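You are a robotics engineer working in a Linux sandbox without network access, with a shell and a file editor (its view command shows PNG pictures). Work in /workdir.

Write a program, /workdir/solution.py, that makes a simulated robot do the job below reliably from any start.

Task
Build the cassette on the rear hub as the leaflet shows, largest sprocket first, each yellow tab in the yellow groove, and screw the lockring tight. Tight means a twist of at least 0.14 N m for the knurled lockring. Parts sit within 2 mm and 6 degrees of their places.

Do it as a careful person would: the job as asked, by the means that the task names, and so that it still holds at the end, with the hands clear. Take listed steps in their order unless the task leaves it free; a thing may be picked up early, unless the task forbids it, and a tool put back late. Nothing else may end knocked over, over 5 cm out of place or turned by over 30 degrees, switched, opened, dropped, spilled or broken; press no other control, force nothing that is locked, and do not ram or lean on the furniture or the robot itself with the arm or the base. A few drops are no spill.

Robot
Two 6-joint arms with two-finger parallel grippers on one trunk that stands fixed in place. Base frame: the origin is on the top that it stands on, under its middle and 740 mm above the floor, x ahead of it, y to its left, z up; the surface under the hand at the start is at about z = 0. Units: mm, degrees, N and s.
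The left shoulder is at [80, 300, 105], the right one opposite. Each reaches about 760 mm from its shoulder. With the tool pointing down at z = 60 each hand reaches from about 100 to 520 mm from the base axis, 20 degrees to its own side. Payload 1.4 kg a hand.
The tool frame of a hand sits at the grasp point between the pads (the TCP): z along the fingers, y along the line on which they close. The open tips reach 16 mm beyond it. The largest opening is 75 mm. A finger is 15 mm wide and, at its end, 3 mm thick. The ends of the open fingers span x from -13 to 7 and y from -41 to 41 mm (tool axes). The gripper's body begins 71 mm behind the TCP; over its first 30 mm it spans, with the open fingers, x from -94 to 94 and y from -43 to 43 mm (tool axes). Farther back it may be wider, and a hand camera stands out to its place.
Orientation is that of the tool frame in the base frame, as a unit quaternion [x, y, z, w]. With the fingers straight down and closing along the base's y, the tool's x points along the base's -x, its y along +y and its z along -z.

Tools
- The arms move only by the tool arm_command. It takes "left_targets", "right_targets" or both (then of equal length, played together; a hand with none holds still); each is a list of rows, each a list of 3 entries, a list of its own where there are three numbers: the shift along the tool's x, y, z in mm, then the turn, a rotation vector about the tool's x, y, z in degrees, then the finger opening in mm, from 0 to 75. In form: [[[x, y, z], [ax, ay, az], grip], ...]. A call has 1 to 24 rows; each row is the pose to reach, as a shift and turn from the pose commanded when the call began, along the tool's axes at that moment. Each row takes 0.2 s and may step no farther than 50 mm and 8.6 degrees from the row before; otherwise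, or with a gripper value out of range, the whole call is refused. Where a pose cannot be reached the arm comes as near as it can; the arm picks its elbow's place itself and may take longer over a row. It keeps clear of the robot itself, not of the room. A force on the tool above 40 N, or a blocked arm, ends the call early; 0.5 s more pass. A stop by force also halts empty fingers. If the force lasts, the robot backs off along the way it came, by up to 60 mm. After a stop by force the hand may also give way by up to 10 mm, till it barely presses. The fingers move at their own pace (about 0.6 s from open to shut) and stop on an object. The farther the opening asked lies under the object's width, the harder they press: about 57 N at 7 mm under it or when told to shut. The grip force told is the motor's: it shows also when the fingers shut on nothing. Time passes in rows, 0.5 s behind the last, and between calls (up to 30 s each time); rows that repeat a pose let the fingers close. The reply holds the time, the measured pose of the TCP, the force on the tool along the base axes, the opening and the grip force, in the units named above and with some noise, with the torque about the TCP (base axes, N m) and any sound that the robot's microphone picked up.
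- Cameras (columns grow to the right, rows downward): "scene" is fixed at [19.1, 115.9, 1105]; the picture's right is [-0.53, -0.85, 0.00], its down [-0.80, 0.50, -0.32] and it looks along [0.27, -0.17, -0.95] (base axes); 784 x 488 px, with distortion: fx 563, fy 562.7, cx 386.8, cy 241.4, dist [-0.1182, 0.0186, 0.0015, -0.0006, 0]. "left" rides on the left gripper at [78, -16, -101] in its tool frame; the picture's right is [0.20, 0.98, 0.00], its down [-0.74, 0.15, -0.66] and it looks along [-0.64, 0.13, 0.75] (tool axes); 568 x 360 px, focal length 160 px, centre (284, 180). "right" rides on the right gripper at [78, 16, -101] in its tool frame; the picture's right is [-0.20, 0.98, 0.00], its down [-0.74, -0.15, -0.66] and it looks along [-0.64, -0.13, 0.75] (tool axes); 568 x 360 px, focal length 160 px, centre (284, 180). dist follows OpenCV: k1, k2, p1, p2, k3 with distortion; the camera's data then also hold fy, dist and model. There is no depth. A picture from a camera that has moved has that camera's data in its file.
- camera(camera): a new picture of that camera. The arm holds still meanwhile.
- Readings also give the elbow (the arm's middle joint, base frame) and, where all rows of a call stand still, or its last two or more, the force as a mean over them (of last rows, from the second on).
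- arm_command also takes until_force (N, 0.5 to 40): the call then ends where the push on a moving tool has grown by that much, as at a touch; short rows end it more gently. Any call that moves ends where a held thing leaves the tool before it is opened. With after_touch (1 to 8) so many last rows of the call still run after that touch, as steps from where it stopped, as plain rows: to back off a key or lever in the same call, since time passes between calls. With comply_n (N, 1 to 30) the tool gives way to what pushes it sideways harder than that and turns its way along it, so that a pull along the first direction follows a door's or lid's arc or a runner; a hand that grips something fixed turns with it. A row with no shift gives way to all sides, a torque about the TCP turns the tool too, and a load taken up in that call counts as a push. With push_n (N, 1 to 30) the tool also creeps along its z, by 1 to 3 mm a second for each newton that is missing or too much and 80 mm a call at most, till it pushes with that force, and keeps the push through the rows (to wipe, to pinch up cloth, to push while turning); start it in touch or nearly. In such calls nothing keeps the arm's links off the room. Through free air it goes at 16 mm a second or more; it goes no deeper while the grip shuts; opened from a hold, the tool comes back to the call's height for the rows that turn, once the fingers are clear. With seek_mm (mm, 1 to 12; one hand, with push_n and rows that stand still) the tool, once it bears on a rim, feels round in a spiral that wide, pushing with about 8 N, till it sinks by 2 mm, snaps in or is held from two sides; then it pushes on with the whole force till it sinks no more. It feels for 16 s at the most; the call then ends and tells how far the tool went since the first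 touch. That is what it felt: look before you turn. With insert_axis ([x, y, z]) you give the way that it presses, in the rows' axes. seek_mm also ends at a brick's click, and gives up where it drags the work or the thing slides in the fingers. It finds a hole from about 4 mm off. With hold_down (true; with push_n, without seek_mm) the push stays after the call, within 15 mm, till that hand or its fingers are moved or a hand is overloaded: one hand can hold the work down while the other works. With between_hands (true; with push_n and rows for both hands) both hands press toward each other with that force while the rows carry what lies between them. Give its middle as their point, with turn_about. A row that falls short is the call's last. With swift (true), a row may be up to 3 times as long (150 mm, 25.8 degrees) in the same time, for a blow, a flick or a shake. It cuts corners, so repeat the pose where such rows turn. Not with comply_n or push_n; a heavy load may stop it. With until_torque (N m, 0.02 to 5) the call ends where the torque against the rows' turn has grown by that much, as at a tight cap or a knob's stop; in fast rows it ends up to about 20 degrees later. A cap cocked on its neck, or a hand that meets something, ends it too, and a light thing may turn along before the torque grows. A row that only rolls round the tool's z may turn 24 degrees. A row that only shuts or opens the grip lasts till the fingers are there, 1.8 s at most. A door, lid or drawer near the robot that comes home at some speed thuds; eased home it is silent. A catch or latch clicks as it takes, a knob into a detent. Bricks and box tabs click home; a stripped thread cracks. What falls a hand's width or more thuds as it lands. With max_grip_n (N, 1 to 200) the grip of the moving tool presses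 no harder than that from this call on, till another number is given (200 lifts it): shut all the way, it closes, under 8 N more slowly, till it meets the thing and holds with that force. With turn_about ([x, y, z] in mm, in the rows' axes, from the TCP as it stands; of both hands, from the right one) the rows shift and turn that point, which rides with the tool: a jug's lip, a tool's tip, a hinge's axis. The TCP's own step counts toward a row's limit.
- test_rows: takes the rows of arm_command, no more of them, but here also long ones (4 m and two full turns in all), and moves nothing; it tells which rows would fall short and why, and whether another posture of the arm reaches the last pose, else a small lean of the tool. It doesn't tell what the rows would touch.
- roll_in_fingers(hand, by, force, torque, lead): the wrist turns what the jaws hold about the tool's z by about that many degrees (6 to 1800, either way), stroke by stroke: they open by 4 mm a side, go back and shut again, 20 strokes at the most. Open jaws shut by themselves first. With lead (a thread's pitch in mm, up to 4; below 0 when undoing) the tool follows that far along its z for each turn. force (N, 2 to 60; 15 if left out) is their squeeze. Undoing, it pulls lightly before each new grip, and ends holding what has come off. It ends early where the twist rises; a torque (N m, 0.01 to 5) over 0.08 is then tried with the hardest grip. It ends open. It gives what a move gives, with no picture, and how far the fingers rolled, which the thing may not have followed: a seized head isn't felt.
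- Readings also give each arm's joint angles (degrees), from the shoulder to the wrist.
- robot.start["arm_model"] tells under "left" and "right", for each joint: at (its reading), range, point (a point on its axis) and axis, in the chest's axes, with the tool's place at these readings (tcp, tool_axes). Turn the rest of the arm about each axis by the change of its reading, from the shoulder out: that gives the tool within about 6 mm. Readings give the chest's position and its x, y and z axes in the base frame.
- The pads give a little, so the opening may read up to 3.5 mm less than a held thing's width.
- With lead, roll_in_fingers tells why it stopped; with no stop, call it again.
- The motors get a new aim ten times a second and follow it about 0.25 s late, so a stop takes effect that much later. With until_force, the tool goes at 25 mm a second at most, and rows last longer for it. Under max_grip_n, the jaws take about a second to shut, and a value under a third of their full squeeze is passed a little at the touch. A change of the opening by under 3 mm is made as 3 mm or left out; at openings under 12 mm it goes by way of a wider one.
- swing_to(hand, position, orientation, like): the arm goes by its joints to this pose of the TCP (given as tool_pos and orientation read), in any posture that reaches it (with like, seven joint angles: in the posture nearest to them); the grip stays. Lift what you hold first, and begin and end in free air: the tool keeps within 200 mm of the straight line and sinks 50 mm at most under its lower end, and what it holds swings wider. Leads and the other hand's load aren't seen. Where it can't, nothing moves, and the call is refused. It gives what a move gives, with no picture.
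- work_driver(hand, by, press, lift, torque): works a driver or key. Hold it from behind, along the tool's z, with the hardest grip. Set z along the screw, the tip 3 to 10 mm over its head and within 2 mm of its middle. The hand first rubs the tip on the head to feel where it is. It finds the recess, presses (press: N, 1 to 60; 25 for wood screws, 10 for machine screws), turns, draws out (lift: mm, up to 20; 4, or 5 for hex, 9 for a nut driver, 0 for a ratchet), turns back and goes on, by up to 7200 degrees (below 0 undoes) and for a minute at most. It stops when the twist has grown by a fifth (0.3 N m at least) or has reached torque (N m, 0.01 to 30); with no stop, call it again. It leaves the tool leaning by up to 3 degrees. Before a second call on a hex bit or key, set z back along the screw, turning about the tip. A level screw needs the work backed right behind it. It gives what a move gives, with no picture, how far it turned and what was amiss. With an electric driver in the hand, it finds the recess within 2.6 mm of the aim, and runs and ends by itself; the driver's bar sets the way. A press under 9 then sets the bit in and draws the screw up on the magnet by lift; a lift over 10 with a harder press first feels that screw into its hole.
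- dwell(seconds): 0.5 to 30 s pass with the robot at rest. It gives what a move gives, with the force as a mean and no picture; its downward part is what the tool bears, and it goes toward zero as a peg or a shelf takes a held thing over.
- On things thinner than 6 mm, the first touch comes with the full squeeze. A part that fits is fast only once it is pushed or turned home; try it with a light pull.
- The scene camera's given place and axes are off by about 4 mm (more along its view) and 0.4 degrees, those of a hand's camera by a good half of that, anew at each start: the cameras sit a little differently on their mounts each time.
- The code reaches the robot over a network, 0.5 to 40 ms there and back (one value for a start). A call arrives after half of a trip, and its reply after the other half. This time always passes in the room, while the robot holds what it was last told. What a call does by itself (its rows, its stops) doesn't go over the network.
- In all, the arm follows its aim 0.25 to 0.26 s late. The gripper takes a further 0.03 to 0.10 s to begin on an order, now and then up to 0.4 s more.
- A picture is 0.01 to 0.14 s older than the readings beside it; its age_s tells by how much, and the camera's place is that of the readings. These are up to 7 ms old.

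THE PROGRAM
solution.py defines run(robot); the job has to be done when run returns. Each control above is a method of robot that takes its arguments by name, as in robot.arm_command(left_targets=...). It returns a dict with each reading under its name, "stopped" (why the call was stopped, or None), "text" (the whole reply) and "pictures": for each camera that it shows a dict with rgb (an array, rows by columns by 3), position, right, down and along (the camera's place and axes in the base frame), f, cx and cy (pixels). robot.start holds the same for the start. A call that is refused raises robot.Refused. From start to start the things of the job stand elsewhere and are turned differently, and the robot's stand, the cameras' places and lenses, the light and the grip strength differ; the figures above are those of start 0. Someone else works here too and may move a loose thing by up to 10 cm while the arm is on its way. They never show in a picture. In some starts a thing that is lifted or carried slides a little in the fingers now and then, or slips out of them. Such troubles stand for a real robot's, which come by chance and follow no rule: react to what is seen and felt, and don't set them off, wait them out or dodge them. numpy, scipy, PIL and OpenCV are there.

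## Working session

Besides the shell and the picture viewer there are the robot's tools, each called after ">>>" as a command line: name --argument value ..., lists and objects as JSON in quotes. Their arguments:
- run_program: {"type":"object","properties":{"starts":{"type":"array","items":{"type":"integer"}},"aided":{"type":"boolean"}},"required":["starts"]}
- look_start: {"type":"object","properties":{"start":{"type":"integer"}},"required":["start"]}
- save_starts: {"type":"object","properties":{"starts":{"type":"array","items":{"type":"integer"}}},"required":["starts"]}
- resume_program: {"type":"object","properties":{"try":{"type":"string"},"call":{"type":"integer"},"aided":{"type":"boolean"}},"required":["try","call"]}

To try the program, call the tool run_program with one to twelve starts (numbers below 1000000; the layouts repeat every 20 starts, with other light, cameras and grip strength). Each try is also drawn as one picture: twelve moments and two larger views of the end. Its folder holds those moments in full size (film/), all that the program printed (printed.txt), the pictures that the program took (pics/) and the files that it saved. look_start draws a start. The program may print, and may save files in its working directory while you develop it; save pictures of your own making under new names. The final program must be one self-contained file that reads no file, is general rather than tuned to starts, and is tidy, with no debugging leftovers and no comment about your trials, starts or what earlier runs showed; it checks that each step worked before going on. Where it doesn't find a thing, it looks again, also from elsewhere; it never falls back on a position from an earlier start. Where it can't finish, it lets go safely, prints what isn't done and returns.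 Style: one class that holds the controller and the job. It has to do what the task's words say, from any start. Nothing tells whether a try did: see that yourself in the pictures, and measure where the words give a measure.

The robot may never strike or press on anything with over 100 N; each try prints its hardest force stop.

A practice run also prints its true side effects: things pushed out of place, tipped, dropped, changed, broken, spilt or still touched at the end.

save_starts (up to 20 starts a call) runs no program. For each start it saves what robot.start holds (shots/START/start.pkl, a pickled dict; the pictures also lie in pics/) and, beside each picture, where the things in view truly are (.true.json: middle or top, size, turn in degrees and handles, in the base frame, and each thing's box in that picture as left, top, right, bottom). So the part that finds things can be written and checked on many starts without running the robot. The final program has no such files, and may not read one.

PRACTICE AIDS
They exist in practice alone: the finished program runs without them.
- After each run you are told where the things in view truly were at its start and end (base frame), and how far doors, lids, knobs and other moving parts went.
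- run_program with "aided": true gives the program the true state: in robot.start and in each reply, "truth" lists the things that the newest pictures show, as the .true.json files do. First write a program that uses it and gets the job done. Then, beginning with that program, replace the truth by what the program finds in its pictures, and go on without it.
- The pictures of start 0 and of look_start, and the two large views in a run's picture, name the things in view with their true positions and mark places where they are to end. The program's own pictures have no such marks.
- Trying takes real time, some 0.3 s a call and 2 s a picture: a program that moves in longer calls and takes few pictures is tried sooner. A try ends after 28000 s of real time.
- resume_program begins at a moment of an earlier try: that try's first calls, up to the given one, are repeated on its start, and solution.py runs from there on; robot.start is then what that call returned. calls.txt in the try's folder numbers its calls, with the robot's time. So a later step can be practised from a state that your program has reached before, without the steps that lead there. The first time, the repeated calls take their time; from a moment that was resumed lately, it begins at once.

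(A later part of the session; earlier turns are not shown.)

```bash
cd /workdir && cat mk.sh && wc -l src/*.py && cat src/vis.py
```

```text
cd /workdir; cat src/vis.py src/job.py src/dbg.py src/dev.py > tmp/lib3.py; cat tmp/lib3.py src/$1.py > solution.py; python -c "import ast;ast.parse(open('solution.py').read())"
  178 src/arm.py
   20 src/dbg.py
   78 src/dev.py
   13 src/hook.py
  491 src/job.py
  297 src/vis.py
   27 src/x1.py
   23 src/x10.py
   18 src/x11.py
   16 src/x2.py
   18 src/x3.py
   29 src/x4.py
   18 src/x5.py
   22 src/x6.py
   25 src/x7.py
   20 src/x8.py
   23 src/x9.py
   63 src/xlib.py
    8 src/y1.py
    5 src/y2.py
   19 src/y3.py
   17 src/y4.py
 1428 total
from itertools import product

import cv2
import numpy as np
from numpy.linalg import inv, norm
from scipy.spatial.transform import Rotation


class Bag:
    def __init__(self, **fields):
        vars(self).update(fields)


# Poses are 4 x 4 matrices, in mm and degrees.


def rvec(M):
    return np.degrees(Rotation.from_matrix(M[:3, :3]).as_rotvec())


def pose(x=0, y=0, z=0, ax=0, ay=0, az=0):
    M = np.eye(4)
    M[:3, :3], M[:3, 3] = cv2.Rodrigues(np.radians(np.array([ax, ay, az], float)))[0], (x, y, z)
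    return M


def six(M):
    return np.r_[M[:3, 3], rvec(M)]


def apply(M, P):
    return np.asarray(P) @ M[:3, :3].T + M[:3, 3]


def gap(goal, M):
    """From M to the goal: shift and turn along the base's axes."""
    return np.r_[goal[:3, 3] - M[:3, 3], rvec(goal @ inv(M))]


def nudged(M, step):
    return pose(*M[:3, 3] + step[:3], *step[3:]) @ pose(0, 0, 0, *rvec(M))


def bearing(v):
    return np.degrees(np.arctan2(v[1], v[0]))


def yaw_of(M):
    return bearing([M[0, 0] + M[1, 1], M[1, 0] - M[0, 1]])


def tilt_of(M):
    return np.degrees(np.arccos(np.clip(M[2, 2], -1, 1)))


def wrap(a, period=360):
    return (a + period / 2) % period - period / 2


def spread(*sigmas):
    return np.diag(np.square(np.array(sigmas, float)))


# Edge models. A row holds a point, its outward normal, its tangent, the height of the wall under it,
# weights on log RGB that give more inside the edge than outside, and a weight on mere brightness steps.
# A part's origin is the middle of its top face, with x towards its yellow tab.

METAL, YELLOW, RED, BLUE = (-1, 0, 1, .5), (.5, .5, -1, 0), (1, -1, 0, 0), (-1, 0, 1, 0)
DARK = (-.33, -.33, -.33, 0)


def arc(r, angles, colour=DARK, x=0, z=0, out=1, wall=0):
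    a = np.radians(angles)
    N = np.c_[np.cos(a), np.sin(a), 0 * a]
    return np.c_[N * r + [x, 0, z], out * N, np.cross([0, 0, 1], N), np.tile([wall, *colour], (len(a), 1))]


def circle(r, n, colour=DARK, **more):
    return arc(r, np.arange(n) * 360 / n, colour, **more)


def line(a, b, n, normal, colour, wall=0):
    a, b = np.array(a, float), np.array(b, float)
    P = a + (b - a) * ((np.arange(n) + .5) / n)[:, None]
    return np.c_[P, np.tile([*normal, *(b - a) / norm(b - a), wall, *colour], (n, 1))]


def moved(M, model):
    R = M[:3, :3].T
    return np.c_[apply(M, model[:, :3]), model[:, 3:6] @ R, model[:, 6:9] @ R, model[:, 9:]]


def sprocket(teeth, thick):
    pitch = 6.35 / np.sin(np.pi / teeth)
    notch = arc(4, [115, 148, 180, 212, 245], METAL, x=pitch, out=-1, wall=thick)
    rows = [moved(pose(az=90 + k * 360 / teeth), notch) for k in range(teeth)]
    rows += [moved(pose(az=90 + 180 / teeth), circle(pitch + 2.3, teeth, METAL, wall=1.8)),
             circle(17, 36, METAL, out=-1, wall=thick)[2:-1]]
    if teeth >= 20:
        hole = circle(5.2, 10, METAL, x=pitch - 13.3, out=-1, wall=thick)
        rows += [moved(pose(az=a), hole) for a in range(30, 360, 60)]
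    rows += [moved(pose(az=9 * s), line((17, 0, 0), (min(26, pitch - 5), 0, 0), 5, (0, s, 0), YELLOW)) for s in (-1, 1)]
    return Bag(name=f'{teeth}-tooth sprocket', kind='sprocket', radius=pitch + 2.3, thick=thick, rest=16 + thick,
               edges=np.vstack(rows), colour=METAL, probes=[(pitch - 5.5, pitch + 4.5), (19.5, 12)])


def spacer():
    edges = np.vstack([circle(20.25, 60, RED, wall=2.5), circle(17.7, 60, RED, out=-1, wall=2.5)])
    return Bag(name='spacer', kind='spacer', radius=20.25, thick=2.5, rest=18.5, edges=edges, colour=RED,
               probes=[(19, 24), (19, 14)])


def lockring():
    edges = np.vstack([circle(19.2, 72, BLUE, wall=6.5), circle(8.6, 24, BLUE, out=-1, wall=6.5)])
    return Bag(name='lockring', kind='lockring', radius=19.2, thick=6.5, rest=20.7, edges=edges, colour=(-.4, 0, .4, 0),
               probes=[(15, 25), (15, 25), (14, 3)])


def hub():
    """The origin is the top of the splines, with x towards the yellow groove."""
    side = line((59.75, -56, -121.3), (59.75, 56, -121.3), 24, (1, 0, 0), BLUE, wall=8.7)
    rows = [moved(pose(az=a), side) for a in (90, 180, 270)] + [side[[0, 1, 2, -3, -2, -1]]]
    rows += [line((15.8, 3.9 * s, -35), (15.8, 3.9 * s, -1), 12, (0, s, 0), YELLOW) for s in (-1, 1)]
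    rows += [line((r, -2.8, z), (r, 2.8, z), 8, (0, 0, s), YELLOW) for r, z, s in ((15, .3, 1), (15.8, -36.6, -1))]
    return Bag(name='hub', kind='hub', radius=85, thick=121.3, rest=140.8, edges=np.vstack(rows), colour=(-.4, .1, .3, 0),
               probes=[(54, 88), (45, 88)])


def finger_corners(width, side):
    corners = [(6.2, 0, 15), (-5.6, 0, 14.3), (-36.4, 0, -28.4), (7.4, 2.2, 14.5), (8.9, 6.3, -14.5), (9.8, 21.6, -53.9)]
    return (np.array(corners) + [0, width / 2, 0]) * [1, side, 1]


def finger_edges(width):
    rows = []
    for s in (-1, 1):
        near, far, back, outer, knee, root = finger_corners(width, s)
        rows += [line(near, far, 4, (0, -s, 0), DARK), line(far, back, 16, (0, -s, 0), DARK), line(near, outer, 2, (1, 0, 1), DARK),
                 line(outer, knee, 10, (0, s, 0), DARK), line(knee, root, 14, (0, s, 0), DARK)]
    return np.vstack(rows)


# Pictures.


def make_view(picture):
    image = picture['rgb'].astype(np.float32)
    axes = np.array([picture['right'], picture['down'], picture['along']], float).T
    return Bag(image=image, log=np.log(cv2.GaussianBlur(image, (0, 0), .6) + 12), free=np.ones(image.shape[:2], np.float32),
               f=picture['f'], c=np.array([picture['cx'], picture['cy']]) - .5, pose=pose(*picture['position'], *rvec(axes)))


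def project(view, P):
    return P[..., :2] / np.maximum(P[..., 2:], 1) * view.f + view.c


def sample(image, uv, how=cv2.INTER_LINEAR):
    uv = uv.clip(-9999, 9999).astype(np.float32)
    return cv2.remap(image, uv[..., 0], uv[..., 1], how)


def hide(view, points, margin=2):
    """Leave out of all fits the part of the picture that these points (camera frame) span."""
    hull = cv2.convexHull(project(view, points).clip(-3000, 3000).round().astype(np.int32))
    cv2.fillConvexPoly(view.free, hull, 0)
    cv2.polylines(view.free, [hull], True, 0, 2 * margin)


def outline(view, M, model):
    """The model's visible edge points, their pixels and their normals in the picture."""
    P = model[:, :3].copy()
    P[:, 2] -= model[:, 9] * (((inv(M)[:3, 3] - P) * model[:, 3:6]).sum(1) > 0)
    uv = project(view, apply(M, P))
    t = project(view, apply(M, P + .1 * model[:, 6:9])) - uv
    n = np.c_[t[:, 1], -t[:, 0]] / (norm(t, axis=1)[:, None] + 1e-12)
    n *= np.sign(((project(view, apply(M, P + .1 * model[:, 3:6])) - uv) * n).sum(1))[:, None]
    return P, uv, n


def contrast_of(step, model):
    """How much a step in log RGB across each edge looks like that edge."""
    return np.maximum((step * model[..., 10:13]).sum(-1), model[..., 13] * abs(step.mean(-1)) - (model[..., 13] == 0) - .03)


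def score(view, Ms, model, reach=1.3):
    """For each pose: the share of the unhidden edges that show their contrast."""
    P, _, n = outline(view, Ms[0], model)
    uv = project(view, P @ Ms[:, :3, :3].transpose(0, 2, 1) + Ms[:, None, :3, 3])
    inner, outer = uv - reach * n, uv + reach * n
    contrast = contrast_of(sample(view.log, inner) - sample(view.log, outer), model)
    free = sample(view.free, inner) * sample(view.free, outer) > .99
    return ((4 * contrast).clip(-1, 1) * free).sum(1) / np.maximum(free.sum(1), .35 * len(model))


def refine(view, M, model, guess, cov):
    """Pull the pose M (camera frame) onto the picture's edges; cov tells how far from the guess it may lie."""
    prior, swell = np.diag([0.] * 6 + [6]), 0
    prior[:6, :6] = inv(cov)
    for r in (3, 2, 1.5, 1.2, 1.2):
        P, uv, n = outline(view, M, model)
        s = np.arange(-r - 1, r + 1.01, .25)
        along = uv[:, None] + (s + swell)[None, :, None] * n[:, None]
        tone, colour = sample(view.log, along), sample(view.image, along, cv2.INTER_CUBIC)
        contrast = contrast_of(tone[:, :-8] - tone[:, 8:], model[:, None])
        slope, s = norm(colour[:, 2:-6] - colour[:, 6:-2], axis=2), s[4:-4]
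        merit = contrast.clip(0, .3) * (np.sqrt(slope) if r < 2.5 else 1) * np.exp(-.5 * (s / (1.5 * r)) ** 2)
        k = merit.argmax(1)
        away = abs(s - s[k][:, None])
        peak = np.maximum(merit - .6 * merit.max(1)[:, None], 0) * (away < 1.3) + 1e-9 * (away == 0)
        found = uv + (peak @ s / peak.sum(1) + swell)[:, None] * n
        trust = (contrast[np.arange(len(k)), k] / .2).clip(0, 1) ** 2 * (k > 0) * (k < len(s) - 1)
        trust *= sample(view.free, along).min(1) > .99
        for _ in range(3):
            C = apply(M, P)
            depth, nf = np.maximum(C[:, 2:], 1), n * view.f
            miss = ((project(view, C) - found) * n).sum(1) + swell
            grad = np.c_[nf, -(nf * C[:, :2] / depth).sum(1)] / depth @ M[:3, :3]
            J = np.c_[grad, np.radians(np.cross(P, grad)), np.ones(len(P))]
            w = 2 * trust / (1 + (3 * miss / r) ** 2)
            H = J.T @ (J * w[:, None]) + prior
            x = -np.linalg.solve(H, J.T @ (w * miss) + prior @ np.r_[six(inv(guess) @ M), swell])
            M, swell = M @ pose(*x[:6]), swell + x[6]
    step = six(inv(guess) @ M)
    return Bag(M=M, cov=inv(H)[:6, :6], step=step, surprise=step @ prior[:6, :6] @ step, swell=swell,
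               score=score(view, M[None], model)[0], rms=np.sqrt(w @ miss ** 2 / max(w.sum(), 1e-6)))


def search(view, guess, model, cov):
    """The best fit of the model near the guess (camera frame)."""
    pixels = np.sqrt(np.trace(cov[:3, :3]) + np.trace(cov[3:, 3:]) / 4) * view.f / norm(guess[:3, 3])
    if pixels < 1.2:
        return refine(view, guess, model, guess, cov)
    random, x, tries = np.random.default_rng(0), np.zeros((1, 6)), int(np.clip(40 * pixels ** 2, 200, 5000))
    for scale, n, reach in ((1.3, tries, 2.2), (.3, tries // 3, 1.6)):
        x = np.vstack([x, x[random.integers(len(x), size=n)] + scale * random.normal(size=(n, 6)) @ np.linalg.cholesky(cov).T])
        steps = np.tile(np.eye(4), (len(x), 1, 1))
        steps[:, :3, :3], steps[:, :3, 3] = Rotation.from_rotvec(x[:, 3:], degrees=True).as_matrix(), x[:, :3]
        x = x[np.argsort(-score(view, guess @ steps, model[::1 + len(model) // 130], reach))[:8]]
    return max((refine(view, guess @ pose(*step), model, guess, cov) for step in x[:3]), key=lambda fit: fit.score)


def tab_angle(view, M):
    """At which angle the sprocket at M (camera frame) shows its yellow tab, or None."""
    uv = project(view, apply(M, [circle(r, 180)[:, :3] for r in (18.3, 19.3)]))
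    yellow = sample(view.log, uv).mean(0) @ YELLOW[:3]
    free = sample(view.free, uv).min(0) > .99
    yellow = np.where(free, yellow - np.median(yellow[free]), np.nan) if free.any() else free * np.nan
    bump = np.nan_to_num(sum(np.roll(yellow, k) * (1 if abs(k) < 5 else -.6) for k in range(-10, 11)) / 9)
    return wrap(2 * bump.argmax()) if bump.max() > .2 else None


def candidates(view, thing, count, far):
    """Level poses, nearer than x = far, where the picture shows a round patch of the thing's size and colour."""
    cell, height = 1.5, min(thing.rest, 20)
    X, Y = np.meshgrid(np.arange(40, 640, cell), view.pose[1, 3] + np.arange(-400, 400, cell), indexing='ij')
    P = apply(inv(view.pose), np.dstack([X, Y, X * 0 + height]))
    uv = project(view, P)
    tint = sample(view.log, uv) @ np.float32(thing.colour[:3])
    free = (sample(view.free, uv) > .99) & (P[..., 2] > 20) & (norm(P, axis=2) < (600 if thing.kind == 'hub' else 330))
    total, known = np.zeros_like(tint), np.zeros_like(tint)
    for radii, way in product(thing.probes, circle(1, 20)[:, :2]):
        inner, outer = (tuple(-(r * way / cell).round().astype(int)) for r in radii)
        both = np.roll(free, inner, (0, 1)) & np.roll(free, outer, (0, 1))
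        total += (4 * (np.roll(tint, inner, (0, 1)) - np.roll(tint, outer, (0, 1)))).clip(-1, 1) * both
        known += both
    merit, poses = cv2.GaussianBlur(total / np.maximum(known, 15 * len(thing.probes)), (0, 0), .7) * (X < far), []
    while len(poses) < count and merit.max() > .3:
        k = np.unravel_index(merit.argmax(), merit.shape)
        merit[np.hypot(X - X[k], Y - Y[k]) < 25] = 0
        poses.append(pose(X[k], Y[k], thing.rest))
    return poses


def identify(view, thing, M, loose):
    """Fit the thing at a candidate's place; the score is low unless its outline and its yellow mark agree too."""
    guess = inv(view.pose) @ M
    ray = np.r_[inv(guess)[:3, 3], 0, 0, 0]
    if thing.kind == 'hub':
        plate = thing.edges[thing.edges[:, 10] < 0]
        guess = max((guess @ pose(x, y, az=a) for x, y, a in product(*[range(-12, 13, 6)] * 2, range(0, 90, 4))),
                    key=lambda T: score(view, T[None], plate, 3)[0])
        guess = search(view, guess @ pose(z=-121), moved(pose(z=121), plate), spread(4, 4, 6, 3, 3, 3)).M @ pose(z=121)
        fits = [search(view, guess @ pose(az=a), thing.edges, spread(3, 3, 3, 1, 1, 1)) for a in range(0, 360, 90)]
        for fit in fits:
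            fit.score = min(fit.score, score(view, fit.M[None], thing.edges[len(plate):])[0] + .1)
        return max(fits, key=lambda fit: fit.score)
    if thing.kind == 'sprocket':
        guess = guess @ pose(az=tab_angle(view, guess) or 0)
        ray = np.r_[inv(guess)[:3, 3], 0, 0, 0]
    fit = search(view, guess, thing.edges, spread(2, 2, loose, loose, loose, 2.5) + 1e-4 * np.outer(ray, ray))
    fit.score = min(fit.score, score(view, fit.M[None], thing.edges[:len(thing.edges) // 2], 1)[0])
    if thing.kind == 'sprocket':
        angle = tab_angle(view, fit.M)
        fit.score *= angle is not None and abs(angle) < 6
    else:
        fit.score -= .12
    return fit
```

```bash
cd /workdir && cat src/job.py
```

```text
# The arms.

JOINTS = [0, 1, 3, 4, 5, 6]
FRICTION = (.3, .75, .55, .42, .38, .42)  # degrees by which a moving joint trails its aim
PLAY = np.array([.17, 0, 0, 0, 0, 0])  # degrees by which a link can lie off its motor, either way
MARGIN = np.array([5, 5, 17, 6, 8, 8])  # degrees that a plan keeps from the joints' limits
SCATTER = .16  # degrees by which a moved joint misses
TIP = pose(6.8, 0, 15)  # the fingers' lowest corner when the hand leans back
BODY = np.array([(x, y, z) for x in (-94, -45, 0, 45, 94) for y in (-50, 0, 50) for z in (-71, -120)])
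BOARD, CRUISE = 9, 185  # heights of the board, and of the fingertips on their way
SHOULDER = -35.7  # where the first sprocket lies, from the top of the splines


def forward(arm, q, part=np.eye(4)):
    """The pose of the tool (or of a part in it) at the joint angles q, and its change per degree of each joint."""
    M, axes, points = np.eye(4), [], []
    for axis, point, angle in zip(arm.axes, arm.points, q - arm.rest):
        axes.append(M[:3, :3] @ axis)
        points.append(apply(M, point))
        turn = pose(0, 0, 0, *axis * angle)
        turn[:3, 3] = point - turn[:3, :3] @ point
        M = M @ turn
    M = M @ arm.flange @ part
    return M, np.vstack([np.radians(np.cross(axes, M[:3, 3] - np.array(points))).T, np.array(axes).T])


def solve(arm, goal, q, margin=2, offset=0):
    """Joint angles for a pose of the tool, and by how much they miss it. Out of reach, the hand leans further."""
    weight, low, high = np.array([1, 1, 1, .7, .7, .7]), arm.limits[:, 0] + margin, arm.limits[:, 1] - margin
    for _ in range(30):
        M, J = forward(arm, q + offset, TIP)
        miss, J = gap(goal @ TIP, M) * weight, J * weight[:, None]
        step = np.linalg.solve(J.T @ J + .001 * np.eye(6), J.T @ miss)
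        J = J * ~((q <= low) & (step < 0) | (q >= high) & (step > 0))
        step = np.linalg.solve(J.T @ J + .001 * np.eye(6), J.T @ miss)
        before, q = q, np.clip(q + step / max(1, abs(step).max() / 20), low, high)
        if abs(q - before).max() < .01:
            break
    return q, norm(miss)


def between(A, B, t):
    M = A @ pose(0, 0, 0, *rvec(inv(A) @ B) * t)
    M[:3, 3] = A[:3, 3] + (B[:3, 3] - A[:3, 3]) * t
    return M


def chain(keys, step, turn):
    """Poses along the straight lines from key to key."""
    poses = []
    for A, B in zip(keys, keys[1:]):
        way = gap(B, A)
        n = int(max(norm(way[:3]) / step, norm(way[3:]) / turn)) + 1
        poses += [between(A, B, k / n) for k in range(1, n + 1)]
    return poses


def hand(lean, x=0, y=0, z=0):
    """The tool's pose with the fingertips at this place, the camera towards +x and the hand leaning that way."""
    return pose(x, y, z, ay=lean) @ pose(ax=180) @ inv(TIP)


def raised(M, height):
    return pose(z=max(0, height - (M @ TIP)[2, 3])) @ M


class Trouble(Exception):
    """A step did not work and cannot be mended."""


class Cassette:
    def __init__(self, robot):
        self.robot, self.hub, self.parts, self.stack = robot, hub(), [], []
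        for teeth in range(28, 14, -2):
            self.parts += [sprocket(teeth, 1.8), spacer()]
        self.parts += [sprocket(14, 1.8), sprocket(12, 4.3), lockring()]
        self.things = [self.hub] + self.parts
        self.arms = [self.make_arm(side, robot.start) for side in ('left', 'right')]
        for k, item in enumerate(self.arms + self.things):
            item.slot, item.M = slice(6 * k, 6 * k + 6), None
        self.doubt = np.zeros((6 * k + 6, 6 * k + 6))
        for arm in self.arms:
            joints = inv(forward(arm, arm.q)[1])
            self.doubt[arm.slot, arm.slot] = joints @ spread(5, 5, 5, 3, 3, 3) @ joints.T

    # Moving.

    def make_arm(self, side, start):
        model, chest = start['arm_model'][side], pose(*start['chest position'])
        axes = np.array(model['axis'])[JOINTS]
        arm = Bag(side=side, axes=axes / norm(axes, axis=1)[:, None], points=apply(chest, model['point'])[JOINTS],
                  rest=np.array(model['at'])[JOINTS], limits=np.array(model['range'])[JOINTS],
                  flange=chest @ pose(*model['tcp'], *rvec(np.array(model['tool_axes']).T)), offset=np.zeros(6), grip=75,
                  held=None, lag=np.c_[np.zeros(6), FRICTION], lag_doubt=np.tile(spread(.3, .15), (6, 1, 1)))
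        arm.limits[2, 0] = 30  # a straighter elbow follows its aim badly
        arm.q = arm.rest
        self.read(arm, start)
        arm.aim = arm.motors
        view = make_view(start['pictures'][side])
        tool = inv(view.pose) @ self.tool(arm)
        arm.mount = inv(search(view, tool, finger_edges(arm.width), spread(4, 4, 4, .3, .3, .3)).M)
        return arm

    def read(self, arm, reply):
        side = arm.side
        told = pose(*reply[side + '_tool_pos'], *Rotation.from_quat(reply[side + '_orientation']).as_rotvec(degrees=True))
        arm.motors = solve(arm, told, np.array(reply[side + '_joint angles'])[JOINTS], -30)[0]
        arm.q = np.clip(arm.q, arm.motors - PLAY, arm.motors + PLAY)
        arm.width, arm.torque = reply[side + '_width'], np.array(reply[side + '_wrist_torque'])

    def tool(self, arm):
        """Where the tool is believed to be."""
        return forward(arm, arm.q + arm.offset)[0]

    def command(self, arm, aims, **options):
        origin, before = inv(forward(arm, arm.aim)[0]), arm.q
        rows = [six(origin @ forward(arm, aim)[0]).tolist() for aim in aims]
        reply = self.robot.arm_command(**{arm.side + '_targets': [[row[:3], row[3:], arm.grip] for row in rows]}, **options)
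        for aim in aims:
            arm.q = np.clip(arm.q, aim - arm.lag @ [1, 1] - PLAY, aim - arm.lag @ [1, -1] + PLAY)
        self.read(arm, reply)
        cut = reply['stopped'] or 'out of reach' in reply['text']
        arm.aim = arm.motors if cut else aims[-1]
        travel = abs(arm.q - before)
        self.loosen(arm, *.01 + .04 * travel + np.minimum(travel, [.15, 0, 0, 0, .15, .15]))
        arm.lag_doubt += spread(.025 + .008 * travel.max(), .01 + .004 * travel.max())
        if cut:
            arm.lag[:, 0], arm.lag_doubt[:, 0, 0] = 0, .5
        return not cut

    def play(self, arm, path, free=True, **options):
        """Follow a list of joint angles; False if stopped. A moving joint is led by what its friction holds it back,
        and a still one is aimed at the middle of its friction, where it stays put."""
        aims, mark, way = [arm.aim], arm.q, np.zeros(6)
        for q in path:
            moving = abs(q - mark) > .02
            way, mark = np.where(moving, np.sign(q - mark), way), np.where(moving, q, mark)
            if not free:
                way = np.clip((q - arm.q) / .15, -1, 1)
            aim = q + arm.lag[:, 0] + (arm.lag[:, 1] + PLAY) * way + (arm.motors - arm.q) * (1 - abs(way))
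            aim = np.clip(aim, arm.limits[:, 0] + .3, arm.limits[:, 1] - .3)
            step = gap(forward(arm, aim)[0], forward(arm, aims[-1])[0])
            aims += list(np.linspace(aims[-1], aim, int(max(norm(step[:3]) / 42, norm(step[3:]) / 7.5)) + 2)[1:])
        for k in range(1, len(aims), 24):
            if not self.command(arm, aims[k:k + 24], **options):
                return False
        for j in np.flatnonzero(way * free):
            h = np.array([1, way[j]])
            gain = arm.lag_doubt[j] @ h / (h @ arm.lag_doubt[j] @ h + SCATTER ** 2)
            arm.lag[j] += gain * np.clip(q[j] + PLAY[j] * way[j] - arm.motors[j], -.7, .7)
            arm.lag_doubt[j] -= np.outer(gain, h @ arm.lag_doubt[j])
        return True

    def follow(self, arm, goals, **options):
        path = [arm.q]
        for goal in goals:
            path.append(solve(arm, goal, path[-1], offset=arm.offset)[0])
        return self.play(arm, path[1:], **options)

    def go(self, arm, *goals, step=30, **options):
        """Move the tool along straight lines, easing off at the end."""
        poses = chain([self.tool(arm), *goals], step, 6)
        if step > 6:
            poses[-1:] = [between(([self.tool(arm)] + poses)[-2], poses[-1], t) for t in (.65, .9, 1)]
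        return self.follow(arm, poses, **options)

    def travel(self, arm, goal):
        """Move the tool over the hub's height to the goal."""
        here = self.tool(arm)
        direct = all(self.clearance(M) > 40 for M in chain([here, goal], 20, 10)) and not arm.held
        low = max((here @ TIP)[2, 3], (goal @ TIP)[2, 3], 60)
        return self.go(arm, *(raised(M, low if direct else CRUISE) for M in (here, goal)), goal)

    def settle(self, arm, goal, part, within, tries=8):
        """Bring a part (pose in the tool) within these bounds of the goal, by those joints that are worth their scatter."""
        axes = np.kron(np.eye(2), goal[:3, :3].T) / np.array(within)[:, None]
        for _ in range(tries):
            M, J = forward(arm, arm.q + arm.offset, part)
            miss, J = axes @ gap(goal, M), axes @ J
            best, step = .8 * miss @ miss, None
            for use in product((0, 1), repeat=6):
                K = J * use
                x = np.linalg.solve(K.T @ K + .05 * np.eye(6), K.T @ miss)
                cost = norm(miss - K @ x) ** 2 + norm(.45 * SCATTER * K) ** 2
                if cost < best:
                    best, step = cost, x
            if norm(miss) < 1.2 or step is None or abs(step).max() > 5:
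                break
            self.play(arm, [arm.q + step])

    def jaws(self, arm, opening, force=200):
        arm.grip = float(np.clip(opening, 0, 75))
        self.command(arm, [arm.aim] * (8 if opening == 0 else 4), max_grip_n=force)

    def post(self, arm, x, y, z, lean=0):
        return pose(x, y, az=bearing(arm.points[0, :2] - (x, y))) @ hand(lean, z=z)

    def park(self, arm):
        goal = self.post(arm, arm.points[0, 0] + 170, arm.points[0, 1] * 1.35, CRUISE)
        if norm(gap(goal, self.tool(arm))[:3]) > 40:
            self.travel(arm, goal)

    def clearance(self, tool):
        """How far the hand keeps from the hub and its sprockets."""
        points = apply(tool, np.vstack([BODY, finger_corners(60, 1), finger_corners(60, -1)]))
        if self.hub.M is None:
            return points[:, 2].min() - 130
        x, y, z = apply(inv(self.hub.M), points).T
        return np.maximum(np.hypot(x, y) - 60, z - 9).min()

    # Seeing. One Kalman filter holds the joints' unknown offsets and the poses of all things.

    def loosen(self, item, *sigmas):
        self.doubt[item.slot, item.slot] += spread(*sigmas)

    def put(self, thing, M, *sigmas, like=None):
        """Believe that the thing is at M, either on its own or fixed to another thing."""
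        thing.M = M
        self.doubt[thing.slot] = self.doubt[like.slot] if like else 0
        self.doubt[:, thing.slot] = self.doubt[:, like.slot] if like else 0
        self.loosen(thing, *sigmas)

    def in_sight(self, view, thing):
        """The thing's edges that neither the hub nor what is on it hides."""
        rows, eye = thing.edges, view.pose[:3, 3]
        if thing is self.hub:
            flanks = bearing(apply(inv(thing.M), eye)) + np.r_[45:131:12, -45:-131:-12]
            rows = np.vstack([rows] + [arc(29.5, flanks, z=z, wall=2.2) for z in (-41.4, -94.1)])
        if self.hub.M is None:
            return rows
        points, eye = apply(inv(self.hub.M) @ thing.M, rows[:, :3]), apply(inv(self.hub.M), eye)
        seen = np.ones(len(rows), bool)
        discs = [(17, z - 3) for z in range(-120, 4, 4)] + [(29.5, -44), (29.5, -97)]
        for r, z in discs + [(part.radius, part.seat) for part in self.stack if part is not thing]:
            t = ((z - points[:, 2]) / (eye[2] - points[:, 2]))[:, None]
            inside = norm(points[:, :2] * (1 - t) + t * eye[:2], axis=1) < r + 1
            seen &= ~inside | (points[:, 2] > z - .5) | (r == 17) & (rows[:, 12] == YELLOW[2]) & (thing is self.hub)
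        return rows[seen]

    def worth(self, view, thing):
        """About how much the picture can tell of the thing."""
        P = apply(inv(view.pose) @ thing.M, self.in_sight(view, thing)[:, :3])
        if len(P) < 20 or (view.pose[2, 3] - thing.M[2, 3]) < .3 * norm(P, axis=1).min():
            return 0
        free = (sample(view.free, project(view, P)[None])[0] > .99) & (P[:, 2] > 20)
        return (free * (100 / norm(P, axis=1)) ** 2).sum() * (free.sum() > .3 * len(thing.edges))

    def locate(self, arm, view, thing, start=None, least=.5):
        """Fit the thing in the picture and correct all beliefs by it; None if it is not where it should be."""
        guess, edges = inv(view.pose) @ thing.M, self.in_sight(view, thing)
        H = np.zeros((6, len(self.doubt)))
        H[:, arm.slot], H[:, thing.slot] = -forward(arm, arm.q + arm.offset, inv(self.tool(arm)) @ thing.M)[1], np.eye(6)
        H = np.kron(np.eye(2), thing.M[:3, :3].T) @ H
        ray = np.r_[inv(guess)[:3, 3], 0, 0, 0]
        S = H @ self.doubt @ H.T + .003 ** 2 * np.outer(ray, ray) + spread(*[.001 * norm(ray)] * 3, .2, .2, .2)
        fit = search(view, guess, edges, S) if start is None else refine(view, start, edges, guess, S)
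        self.note('fit', thing, fit)
        if fit.score < least or fit.surprise > 40:
            return None
        gain = self.doubt @ H.T @ inv(S)
        self.doubt -= gain @ (S - fit.cov) @ gain.T
        for _ in range(1 + (norm(fit.step) > 3)):
            change = gain @ six(inv(thing.M) @ view.pose @ fit.M)
            for item in self.arms:
                item.offset = item.offset + change[item.slot]
            for item in self.things:
                item.M = None if item.M is None else nudged(item.M, change[item.slot])
            view.pose = self.tool(arm) @ arm.mount
        return fit

    def look(self, arm, target=None):
        """Take a picture and fit what the hand holds, the target and the best landmarks."""
        view = make_view(self.robot.camera(camera=arm.side)['pictures'][arm.side])
        view.pose, view.found, camera = self.tool(arm) @ arm.mount, [], inv(arm.mount)
        for s in (-1, 1):
            hide(view, apply(camera, finger_corners(arm.width, s)))
        hide(view, apply(camera, [(x, y, z) for x in (-35, 25) for y in (-65, 65) for z in (-55, -110)]))
        self.note('picture', arm, view)
        if arm.held:
            self.see_held(arm, view)
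        worth = {thing: self.worth(view, thing) * (.4 if thing.kind == 'spacer' else 1) for thing in self.things if thing.M is not None}
        marks = sorted((thing for thing in worth if worth[thing] > 6), key=worth.get, reverse=True)[:6]
        for thing in marks + [target] * (target not in marks + [None]):
            if self.locate(arm, view, thing):
                view.found.append(thing)
        self.note('looked', arm, view)
        return view

    def see_held(self, arm, view):
        """Find the held part between the fingers, also if it has slid."""
        guess, edges = inv(arm.mount) @ arm.taken, arm.held.edges
        fit = search(view, guess, edges, spread(.25, .4, .25, 1, 2, 1.5))
        slid = search(view, guess, edges, spread(3, 2, 3, 3, 6, 6))
        self.note('held', arm.held, fit, slid)
        if slid.score > fit.score + .12:
            fit, arm.taken = slid, arm.mount @ slid.M
        arm.hold, view.hold_score = arm.mount @ fit.M, fit.score
        hide(view, apply(fit.M, circle(arm.held.radius + 1, 24)[:, :3]))

    def spot(self, arm, view, things):
        """Search the whole picture for those of these things whose place is not known."""
        found, lost = [], [thing for thing in things if thing.M is None and thing is not arm.held]
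        for thing in {thing.name: thing for thing in lost}.values():
            far = 550 if thing is self.hub else self.hub.M[0, 3] + 150 - thing.radius
            for M in candidates(view, thing, 7 if thing.kind == 'spacer' else 3, far):
                found.append((thing.name, identify(view, thing, M, 1 if view.found else 3)))
                self.note('candidate', thing, M, found[-1][1], 0)
        for name, fit in sorted(found, key=lambda entry: -entry[1].score):
            thing, M = next((thing for thing in lost if thing.name == name and thing.M is None), None), view.pose @ fit.M
            if thing and fit.score > .52 and all(other.M is None or norm(other.M[:2, 3] - M[:2, 3]) > .8 * max(other.radius, thing.radius)
                                                 for other in self.things):
                self.put(thing, pose(*M[:2, 3], thing.rest, az=yaw_of(M)), 50, 50, .15, .1, .1, 20)
                if self.locate(arm, view, thing, fit.M):
                    view.found.append(thing)
                else:
                    thing.M = None

    def survey(self, wanted, places, height):
        """Look from one place after another until all these things are found."""
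        for x, y in places:
            if all(thing.M is not None for thing in wanted):
                break
            arm, other = self.arms[::1 if y > 0 else -1]
            goal = self.post(arm, x, y, height)
            self.park(other)
            self.jaws(arm, 75)
            self.travel(arm, goal if self.clearance(goal) > 25 else raised(goal, CRUISE))
            self.spot(arm, self.look(arm), wanted)
        return all(thing.M is not None for thing in wanted)

    def find_all(self):
        if not self.survey([self.hub], product((300, 230, 370), (-130, 130, -10, -280, 280)), CRUISE):
            raise Trouble('the hub was not found')
        x, y = self.hub.M[:2, 3]
        self.survey(self.parts, [(x + dx, y + dy) for dx in (-100, 10) for dy in (-260, -130, 130, 260)], 80)

    # Handling.

    def plan(self, part):
        """The arm and grip that reach both the part and the hub with the least lean. A part that is too wide for
        the jaws is taken between its bore and its rim, with the fingertips hardly showing below it."""
        plans, wide = [], part.radius > 36
        depth = part.thick + (.8 if wide else 2.5 if part.thick < 4 else .5 if part.kind == 'sprocket' else -.5)
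        depth = min(depth, part.M[2, 3] - BOARD - .5)
        tilt = 0 if part.kind == 'lockring' else 12 if part.thick < 4 else 8
        for arm, turn, side in product(self.arms, range(-48, 49, 16), (1, -1) if wide else (0,)):
            to_part, to_hub = (bearing(arm.points[0] - thing.M[:3, 3]) for thing in (part, self.hub))
            to_hub = wrap(to_hub - yaw_of(self.hub.M))
            if part.kind == 'sprocket':
                yaw = at_hub = to_hub + wrap(to_part - yaw_of(part.M) - to_hub) / 2 + turn
                if wide and abs(wrap(yaw + 90 * side)) < 45:
                    continue
            else:
                yaw, at_hub = turn - yaw_of(part.M) + (yaw_of(self.hub.M) if part.kind == 'spacer' else to_part), to_hub
            askew = abs(wrap(yaw + yaw_of(part.M) - to_part)) + abs(at_hub - to_hub)
            for lean in (14, 10, *range(16, 39, 2)):
                h, slope = depth - part.thick / 2, np.tan(np.radians(lean))
                grip = hand(lean, (min(h / slope, 11.5) - h * slope) / 2, side * (part.radius + 16) / 2, -depth)
                plan = Bag(arm=arm, part=part, wide=wide, tilt=tilt, below=depth - part.thick, lean=lean, turn=at_hub - 90 * side,
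                           frame=pose(az=yaw - 90 * side), grip=pose(az=yaw) @ grip, width=part.radius - 16 if wide else 2 * part.radius,
                           cost=abs(lean - 14) + .05 * askew + .02 * norm(arm.points[0] - part.M[:3, 3]))
                goals = part.M @ plan.grip, self.top(plan) @ pose(z=12, ay=tilt) @ pose(az=90 * side) @ grip
                if self.has_room(part, plan) and all(solve(arm, goal, arm.rest, MARGIN)[1] < .5 for goal in goals):
                    plans.append(plan)
                    break
        return next((plan for plan in sorted(plans, key=lambda plan: plan.cost)[:12] if self.allowed(plan)), None)

    def allowed(self, plan):
        """Whether the robot lets the hand come this near to its own body."""
        arm, goal = plan.arm, plan.part.M @ plan.grip
        inwards = (arm.points[0] - goal[:3, 3]) * [1, 1, 0]
        goals = raised(self.tool(arm), CRUISE), raised(goal, CRUISE), pose(*8 * inwards / norm(inwards) - [0, 0, 5]) @ goal
        origin = inv(forward(arm, arm.aim)[0])
        rows = [six(origin @ forward(arm, solve(arm, goal, arm.rest, offset=arm.offset)[0])[0]).tolist() for goal in goals]
        text = self.robot.test_rows(**{arm.side + '_targets': [[row[:3], row[3:], 60] for row in rows]})['text']
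        self.note('test', plan.part, text[:200]) if 'fall short' in text else 0
        return 'row 3' not in text

    def has_room(self, part, plan):
        tool = part.M @ plan.grip
        tips = apply(tool, [(x, y * (plan.width / 2 + 10), 15) for x in (-8, 8) for y in (-1, 1)])
        others = [other for other in self.parts if other is not part and other.M is not None and other not in self.stack]
        if self.clearance(tool) < 5 or norm((tool @ plan.arm.mount)[:2, 3] - plan.arm.points[0, :2]) < 105:
            return False
        return all(norm(tips[:, :2] - other.M[:2, 3], axis=1).min() > other.radius + 2 for other in others)

    def pick(self, part, plan):
        arm = plan.arm
        self.park(self.arms[arm is self.arms[0]])
        arm.grip = min(75, plan.width + 13)
        self.travel(arm, pose(z=50) @ part.M @ plan.grip)
        for height in (12, 0):
            if part not in self.look(arm, part).found:
                return False
            self.go(arm, pose(z=height) @ part.M @ plan.grip, step=20 if height else 4)
        self.settle(arm, part.M, inv(plan.grip), (1, 1, .4, 1, 1, 2))
        self.jaws(arm, 0)
        if abs(arm.width - plan.width + 1.2) > 3:
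            raise Trouble('grip')
        self.loosen(part, 1.5, 1.5, .25, .7, .7, 2)
        view = self.look(arm, part)
        self.note('gripped', part, plan)
        arm.held, arm.taken, part.M = part, inv(self.tool(arm)) @ part.M, None
        arm.hold = arm.taken
        self.go(arm, pose(z=15) @ self.tool(arm), step=5)
        return True

    def top(self, plan):
        """The frame on top of the splines whose x points to the side that the part is tipped to."""
        return self.hub.M @ pose(az=plan.turn)

    def underside(self, plan):
        """The middle of the held part's underside, in the tool."""
        return plan.arm.hold @ plan.frame @ pose(z=-plan.part.thick)

    def over(self, plan, out, across, z, tilt, yaw=0):
        """The tool's pose that puts the held part there."""
        return self.top(plan) @ pose(out, across, z, ay=tilt) @ pose(az=yaw) @ inv(self.underside(plan))

    def where(self, plan):
        return six(inv(self.top(plan)) @ self.tool(plan.arm) @ self.underside(plan))

    def guide(self, plan, keys, step=1.5):
        return self.follow(plan.arm, chain([self.over(plan, *key) for key in keys], step, 2), free=False)

    def hook(self, plan, across):
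        """Lower the tipped part till its bore's low side is outside the splines, and pull that side against them."""
        arm, tilt = plan.arm, plan.tilt
        q = solve(arm, self.over(plan, 1.8, across, 1, tilt), arm.q, offset=arm.offset)[0] + arm.offset
        lift = np.eye(6)[1] / forward(arm, q, self.underside(plan))[1][2, 1]
        start = forward(arm, q + 5 * lift, self.underside(plan))[0]
        self.go(arm, start @ inv(self.underside(plan)), step=4)
        self.look(arm, self.hub)
        self.settle(arm, start, self.underside(plan), (.8, .45, 1.5, 1.5, 1.2, 1))
        self.note('start', plan.part, self.where(plan))
        self.play(arm, [arm.q - lift * (self.where(plan)[2] + 2.5) * k / 4 for k in range(1, 5)], free=False)
        if plan.wide:
            self.guide(plan, [(0, across, -2, tilt), (-16, across, -2, tilt)], 3)
            self.guide(plan, [(-16, across + a, -2.5, tilt - 2) for a in (0, 5, 5, -5, -5, 3, -3, 0)], 4)
        else:
            self.guide(plan, [(0, across, -3, tilt), (-6, across, -4, tilt)])
            self.guide(plan, [(-6, across + a, -5, t) for a, t in ((0, tilt), (3, tilt), (-3, tilt), (0, tilt * .7))] +
                       [(-5, across, -8, 0), (-1, across, -11, 0)], 2)
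        self.look(arm, self.hub)
        self.note('hooked', plan.part, self.where(plan))
        return self.where(plan)

    def mount(self, part, plan):
        arm, across = plan.arm, 0
        self.travel(arm, self.over(plan, 0, 0, 32, plan.tilt))
        self.look(arm, self.hub)
        self.go(arm, self.over(plan, 1, 0, 14, plan.tilt), step=10)
        for _ in range(5):
            out, aside, z, _, tilt, _ = self.hook(plan, across)
            tip = min(apply(inv(self.hub.M) @ self.tool(arm), [finger_corners(arm.width, s)[0] for s in (-1, 1)]).tolist(),
                      key=lambda p: norm(p[:2]))[2]
            self.note('tip', part, np.array([tip]))
            if (tip < 1.8 and abs(out) < 1.2) if plan.wide else z < -2:
                break
            across = np.clip(across - .6 * aside, -1.5, 1.5)
            self.guide(plan, [(out, aside, z, tilt), (0, aside, 6, plan.tilt)], 3)
        else:
            raise Trouble('hook')
        floor = part.seat - part.thick + plan.below
        if not plan.wide and floor < z - 3:
            self.go(arm, self.over(plan, 0, aside, floor + 1, 0), step=4, free=False)
        self.jaws(arm, arm.width + 9)
        arm.held = None
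        self.go(arm, raised(self.tool(arm), self.hub.M[2, 3] + 22), step=8)
        self.look(arm, self.hub)
        self.note('released', part, plan)

    def build(self):
        self.find_all()
        for part in self.parts[:-1]:
            part.seat = (self.stack[-1].seat if self.stack else SHOULDER) + part.thick
            if part.kind == 'spacer':
                seat, spacers = part.seat, [other for other in self.parts if other.kind == 'spacer' and other not in self.stack]
                part = min(spacers, key=lambda other: -other.M[1, 3] if other.M is not None else 1e9)
                part.seat = seat
            plan = self.plan(part)
            self.note('plan', part, plan)
            if not self.pick(part, plan):
                raise Trouble('pick')
            self.mount(part, plan)
            self.stack.append(part)

    def note(self, *what):
        pass
```

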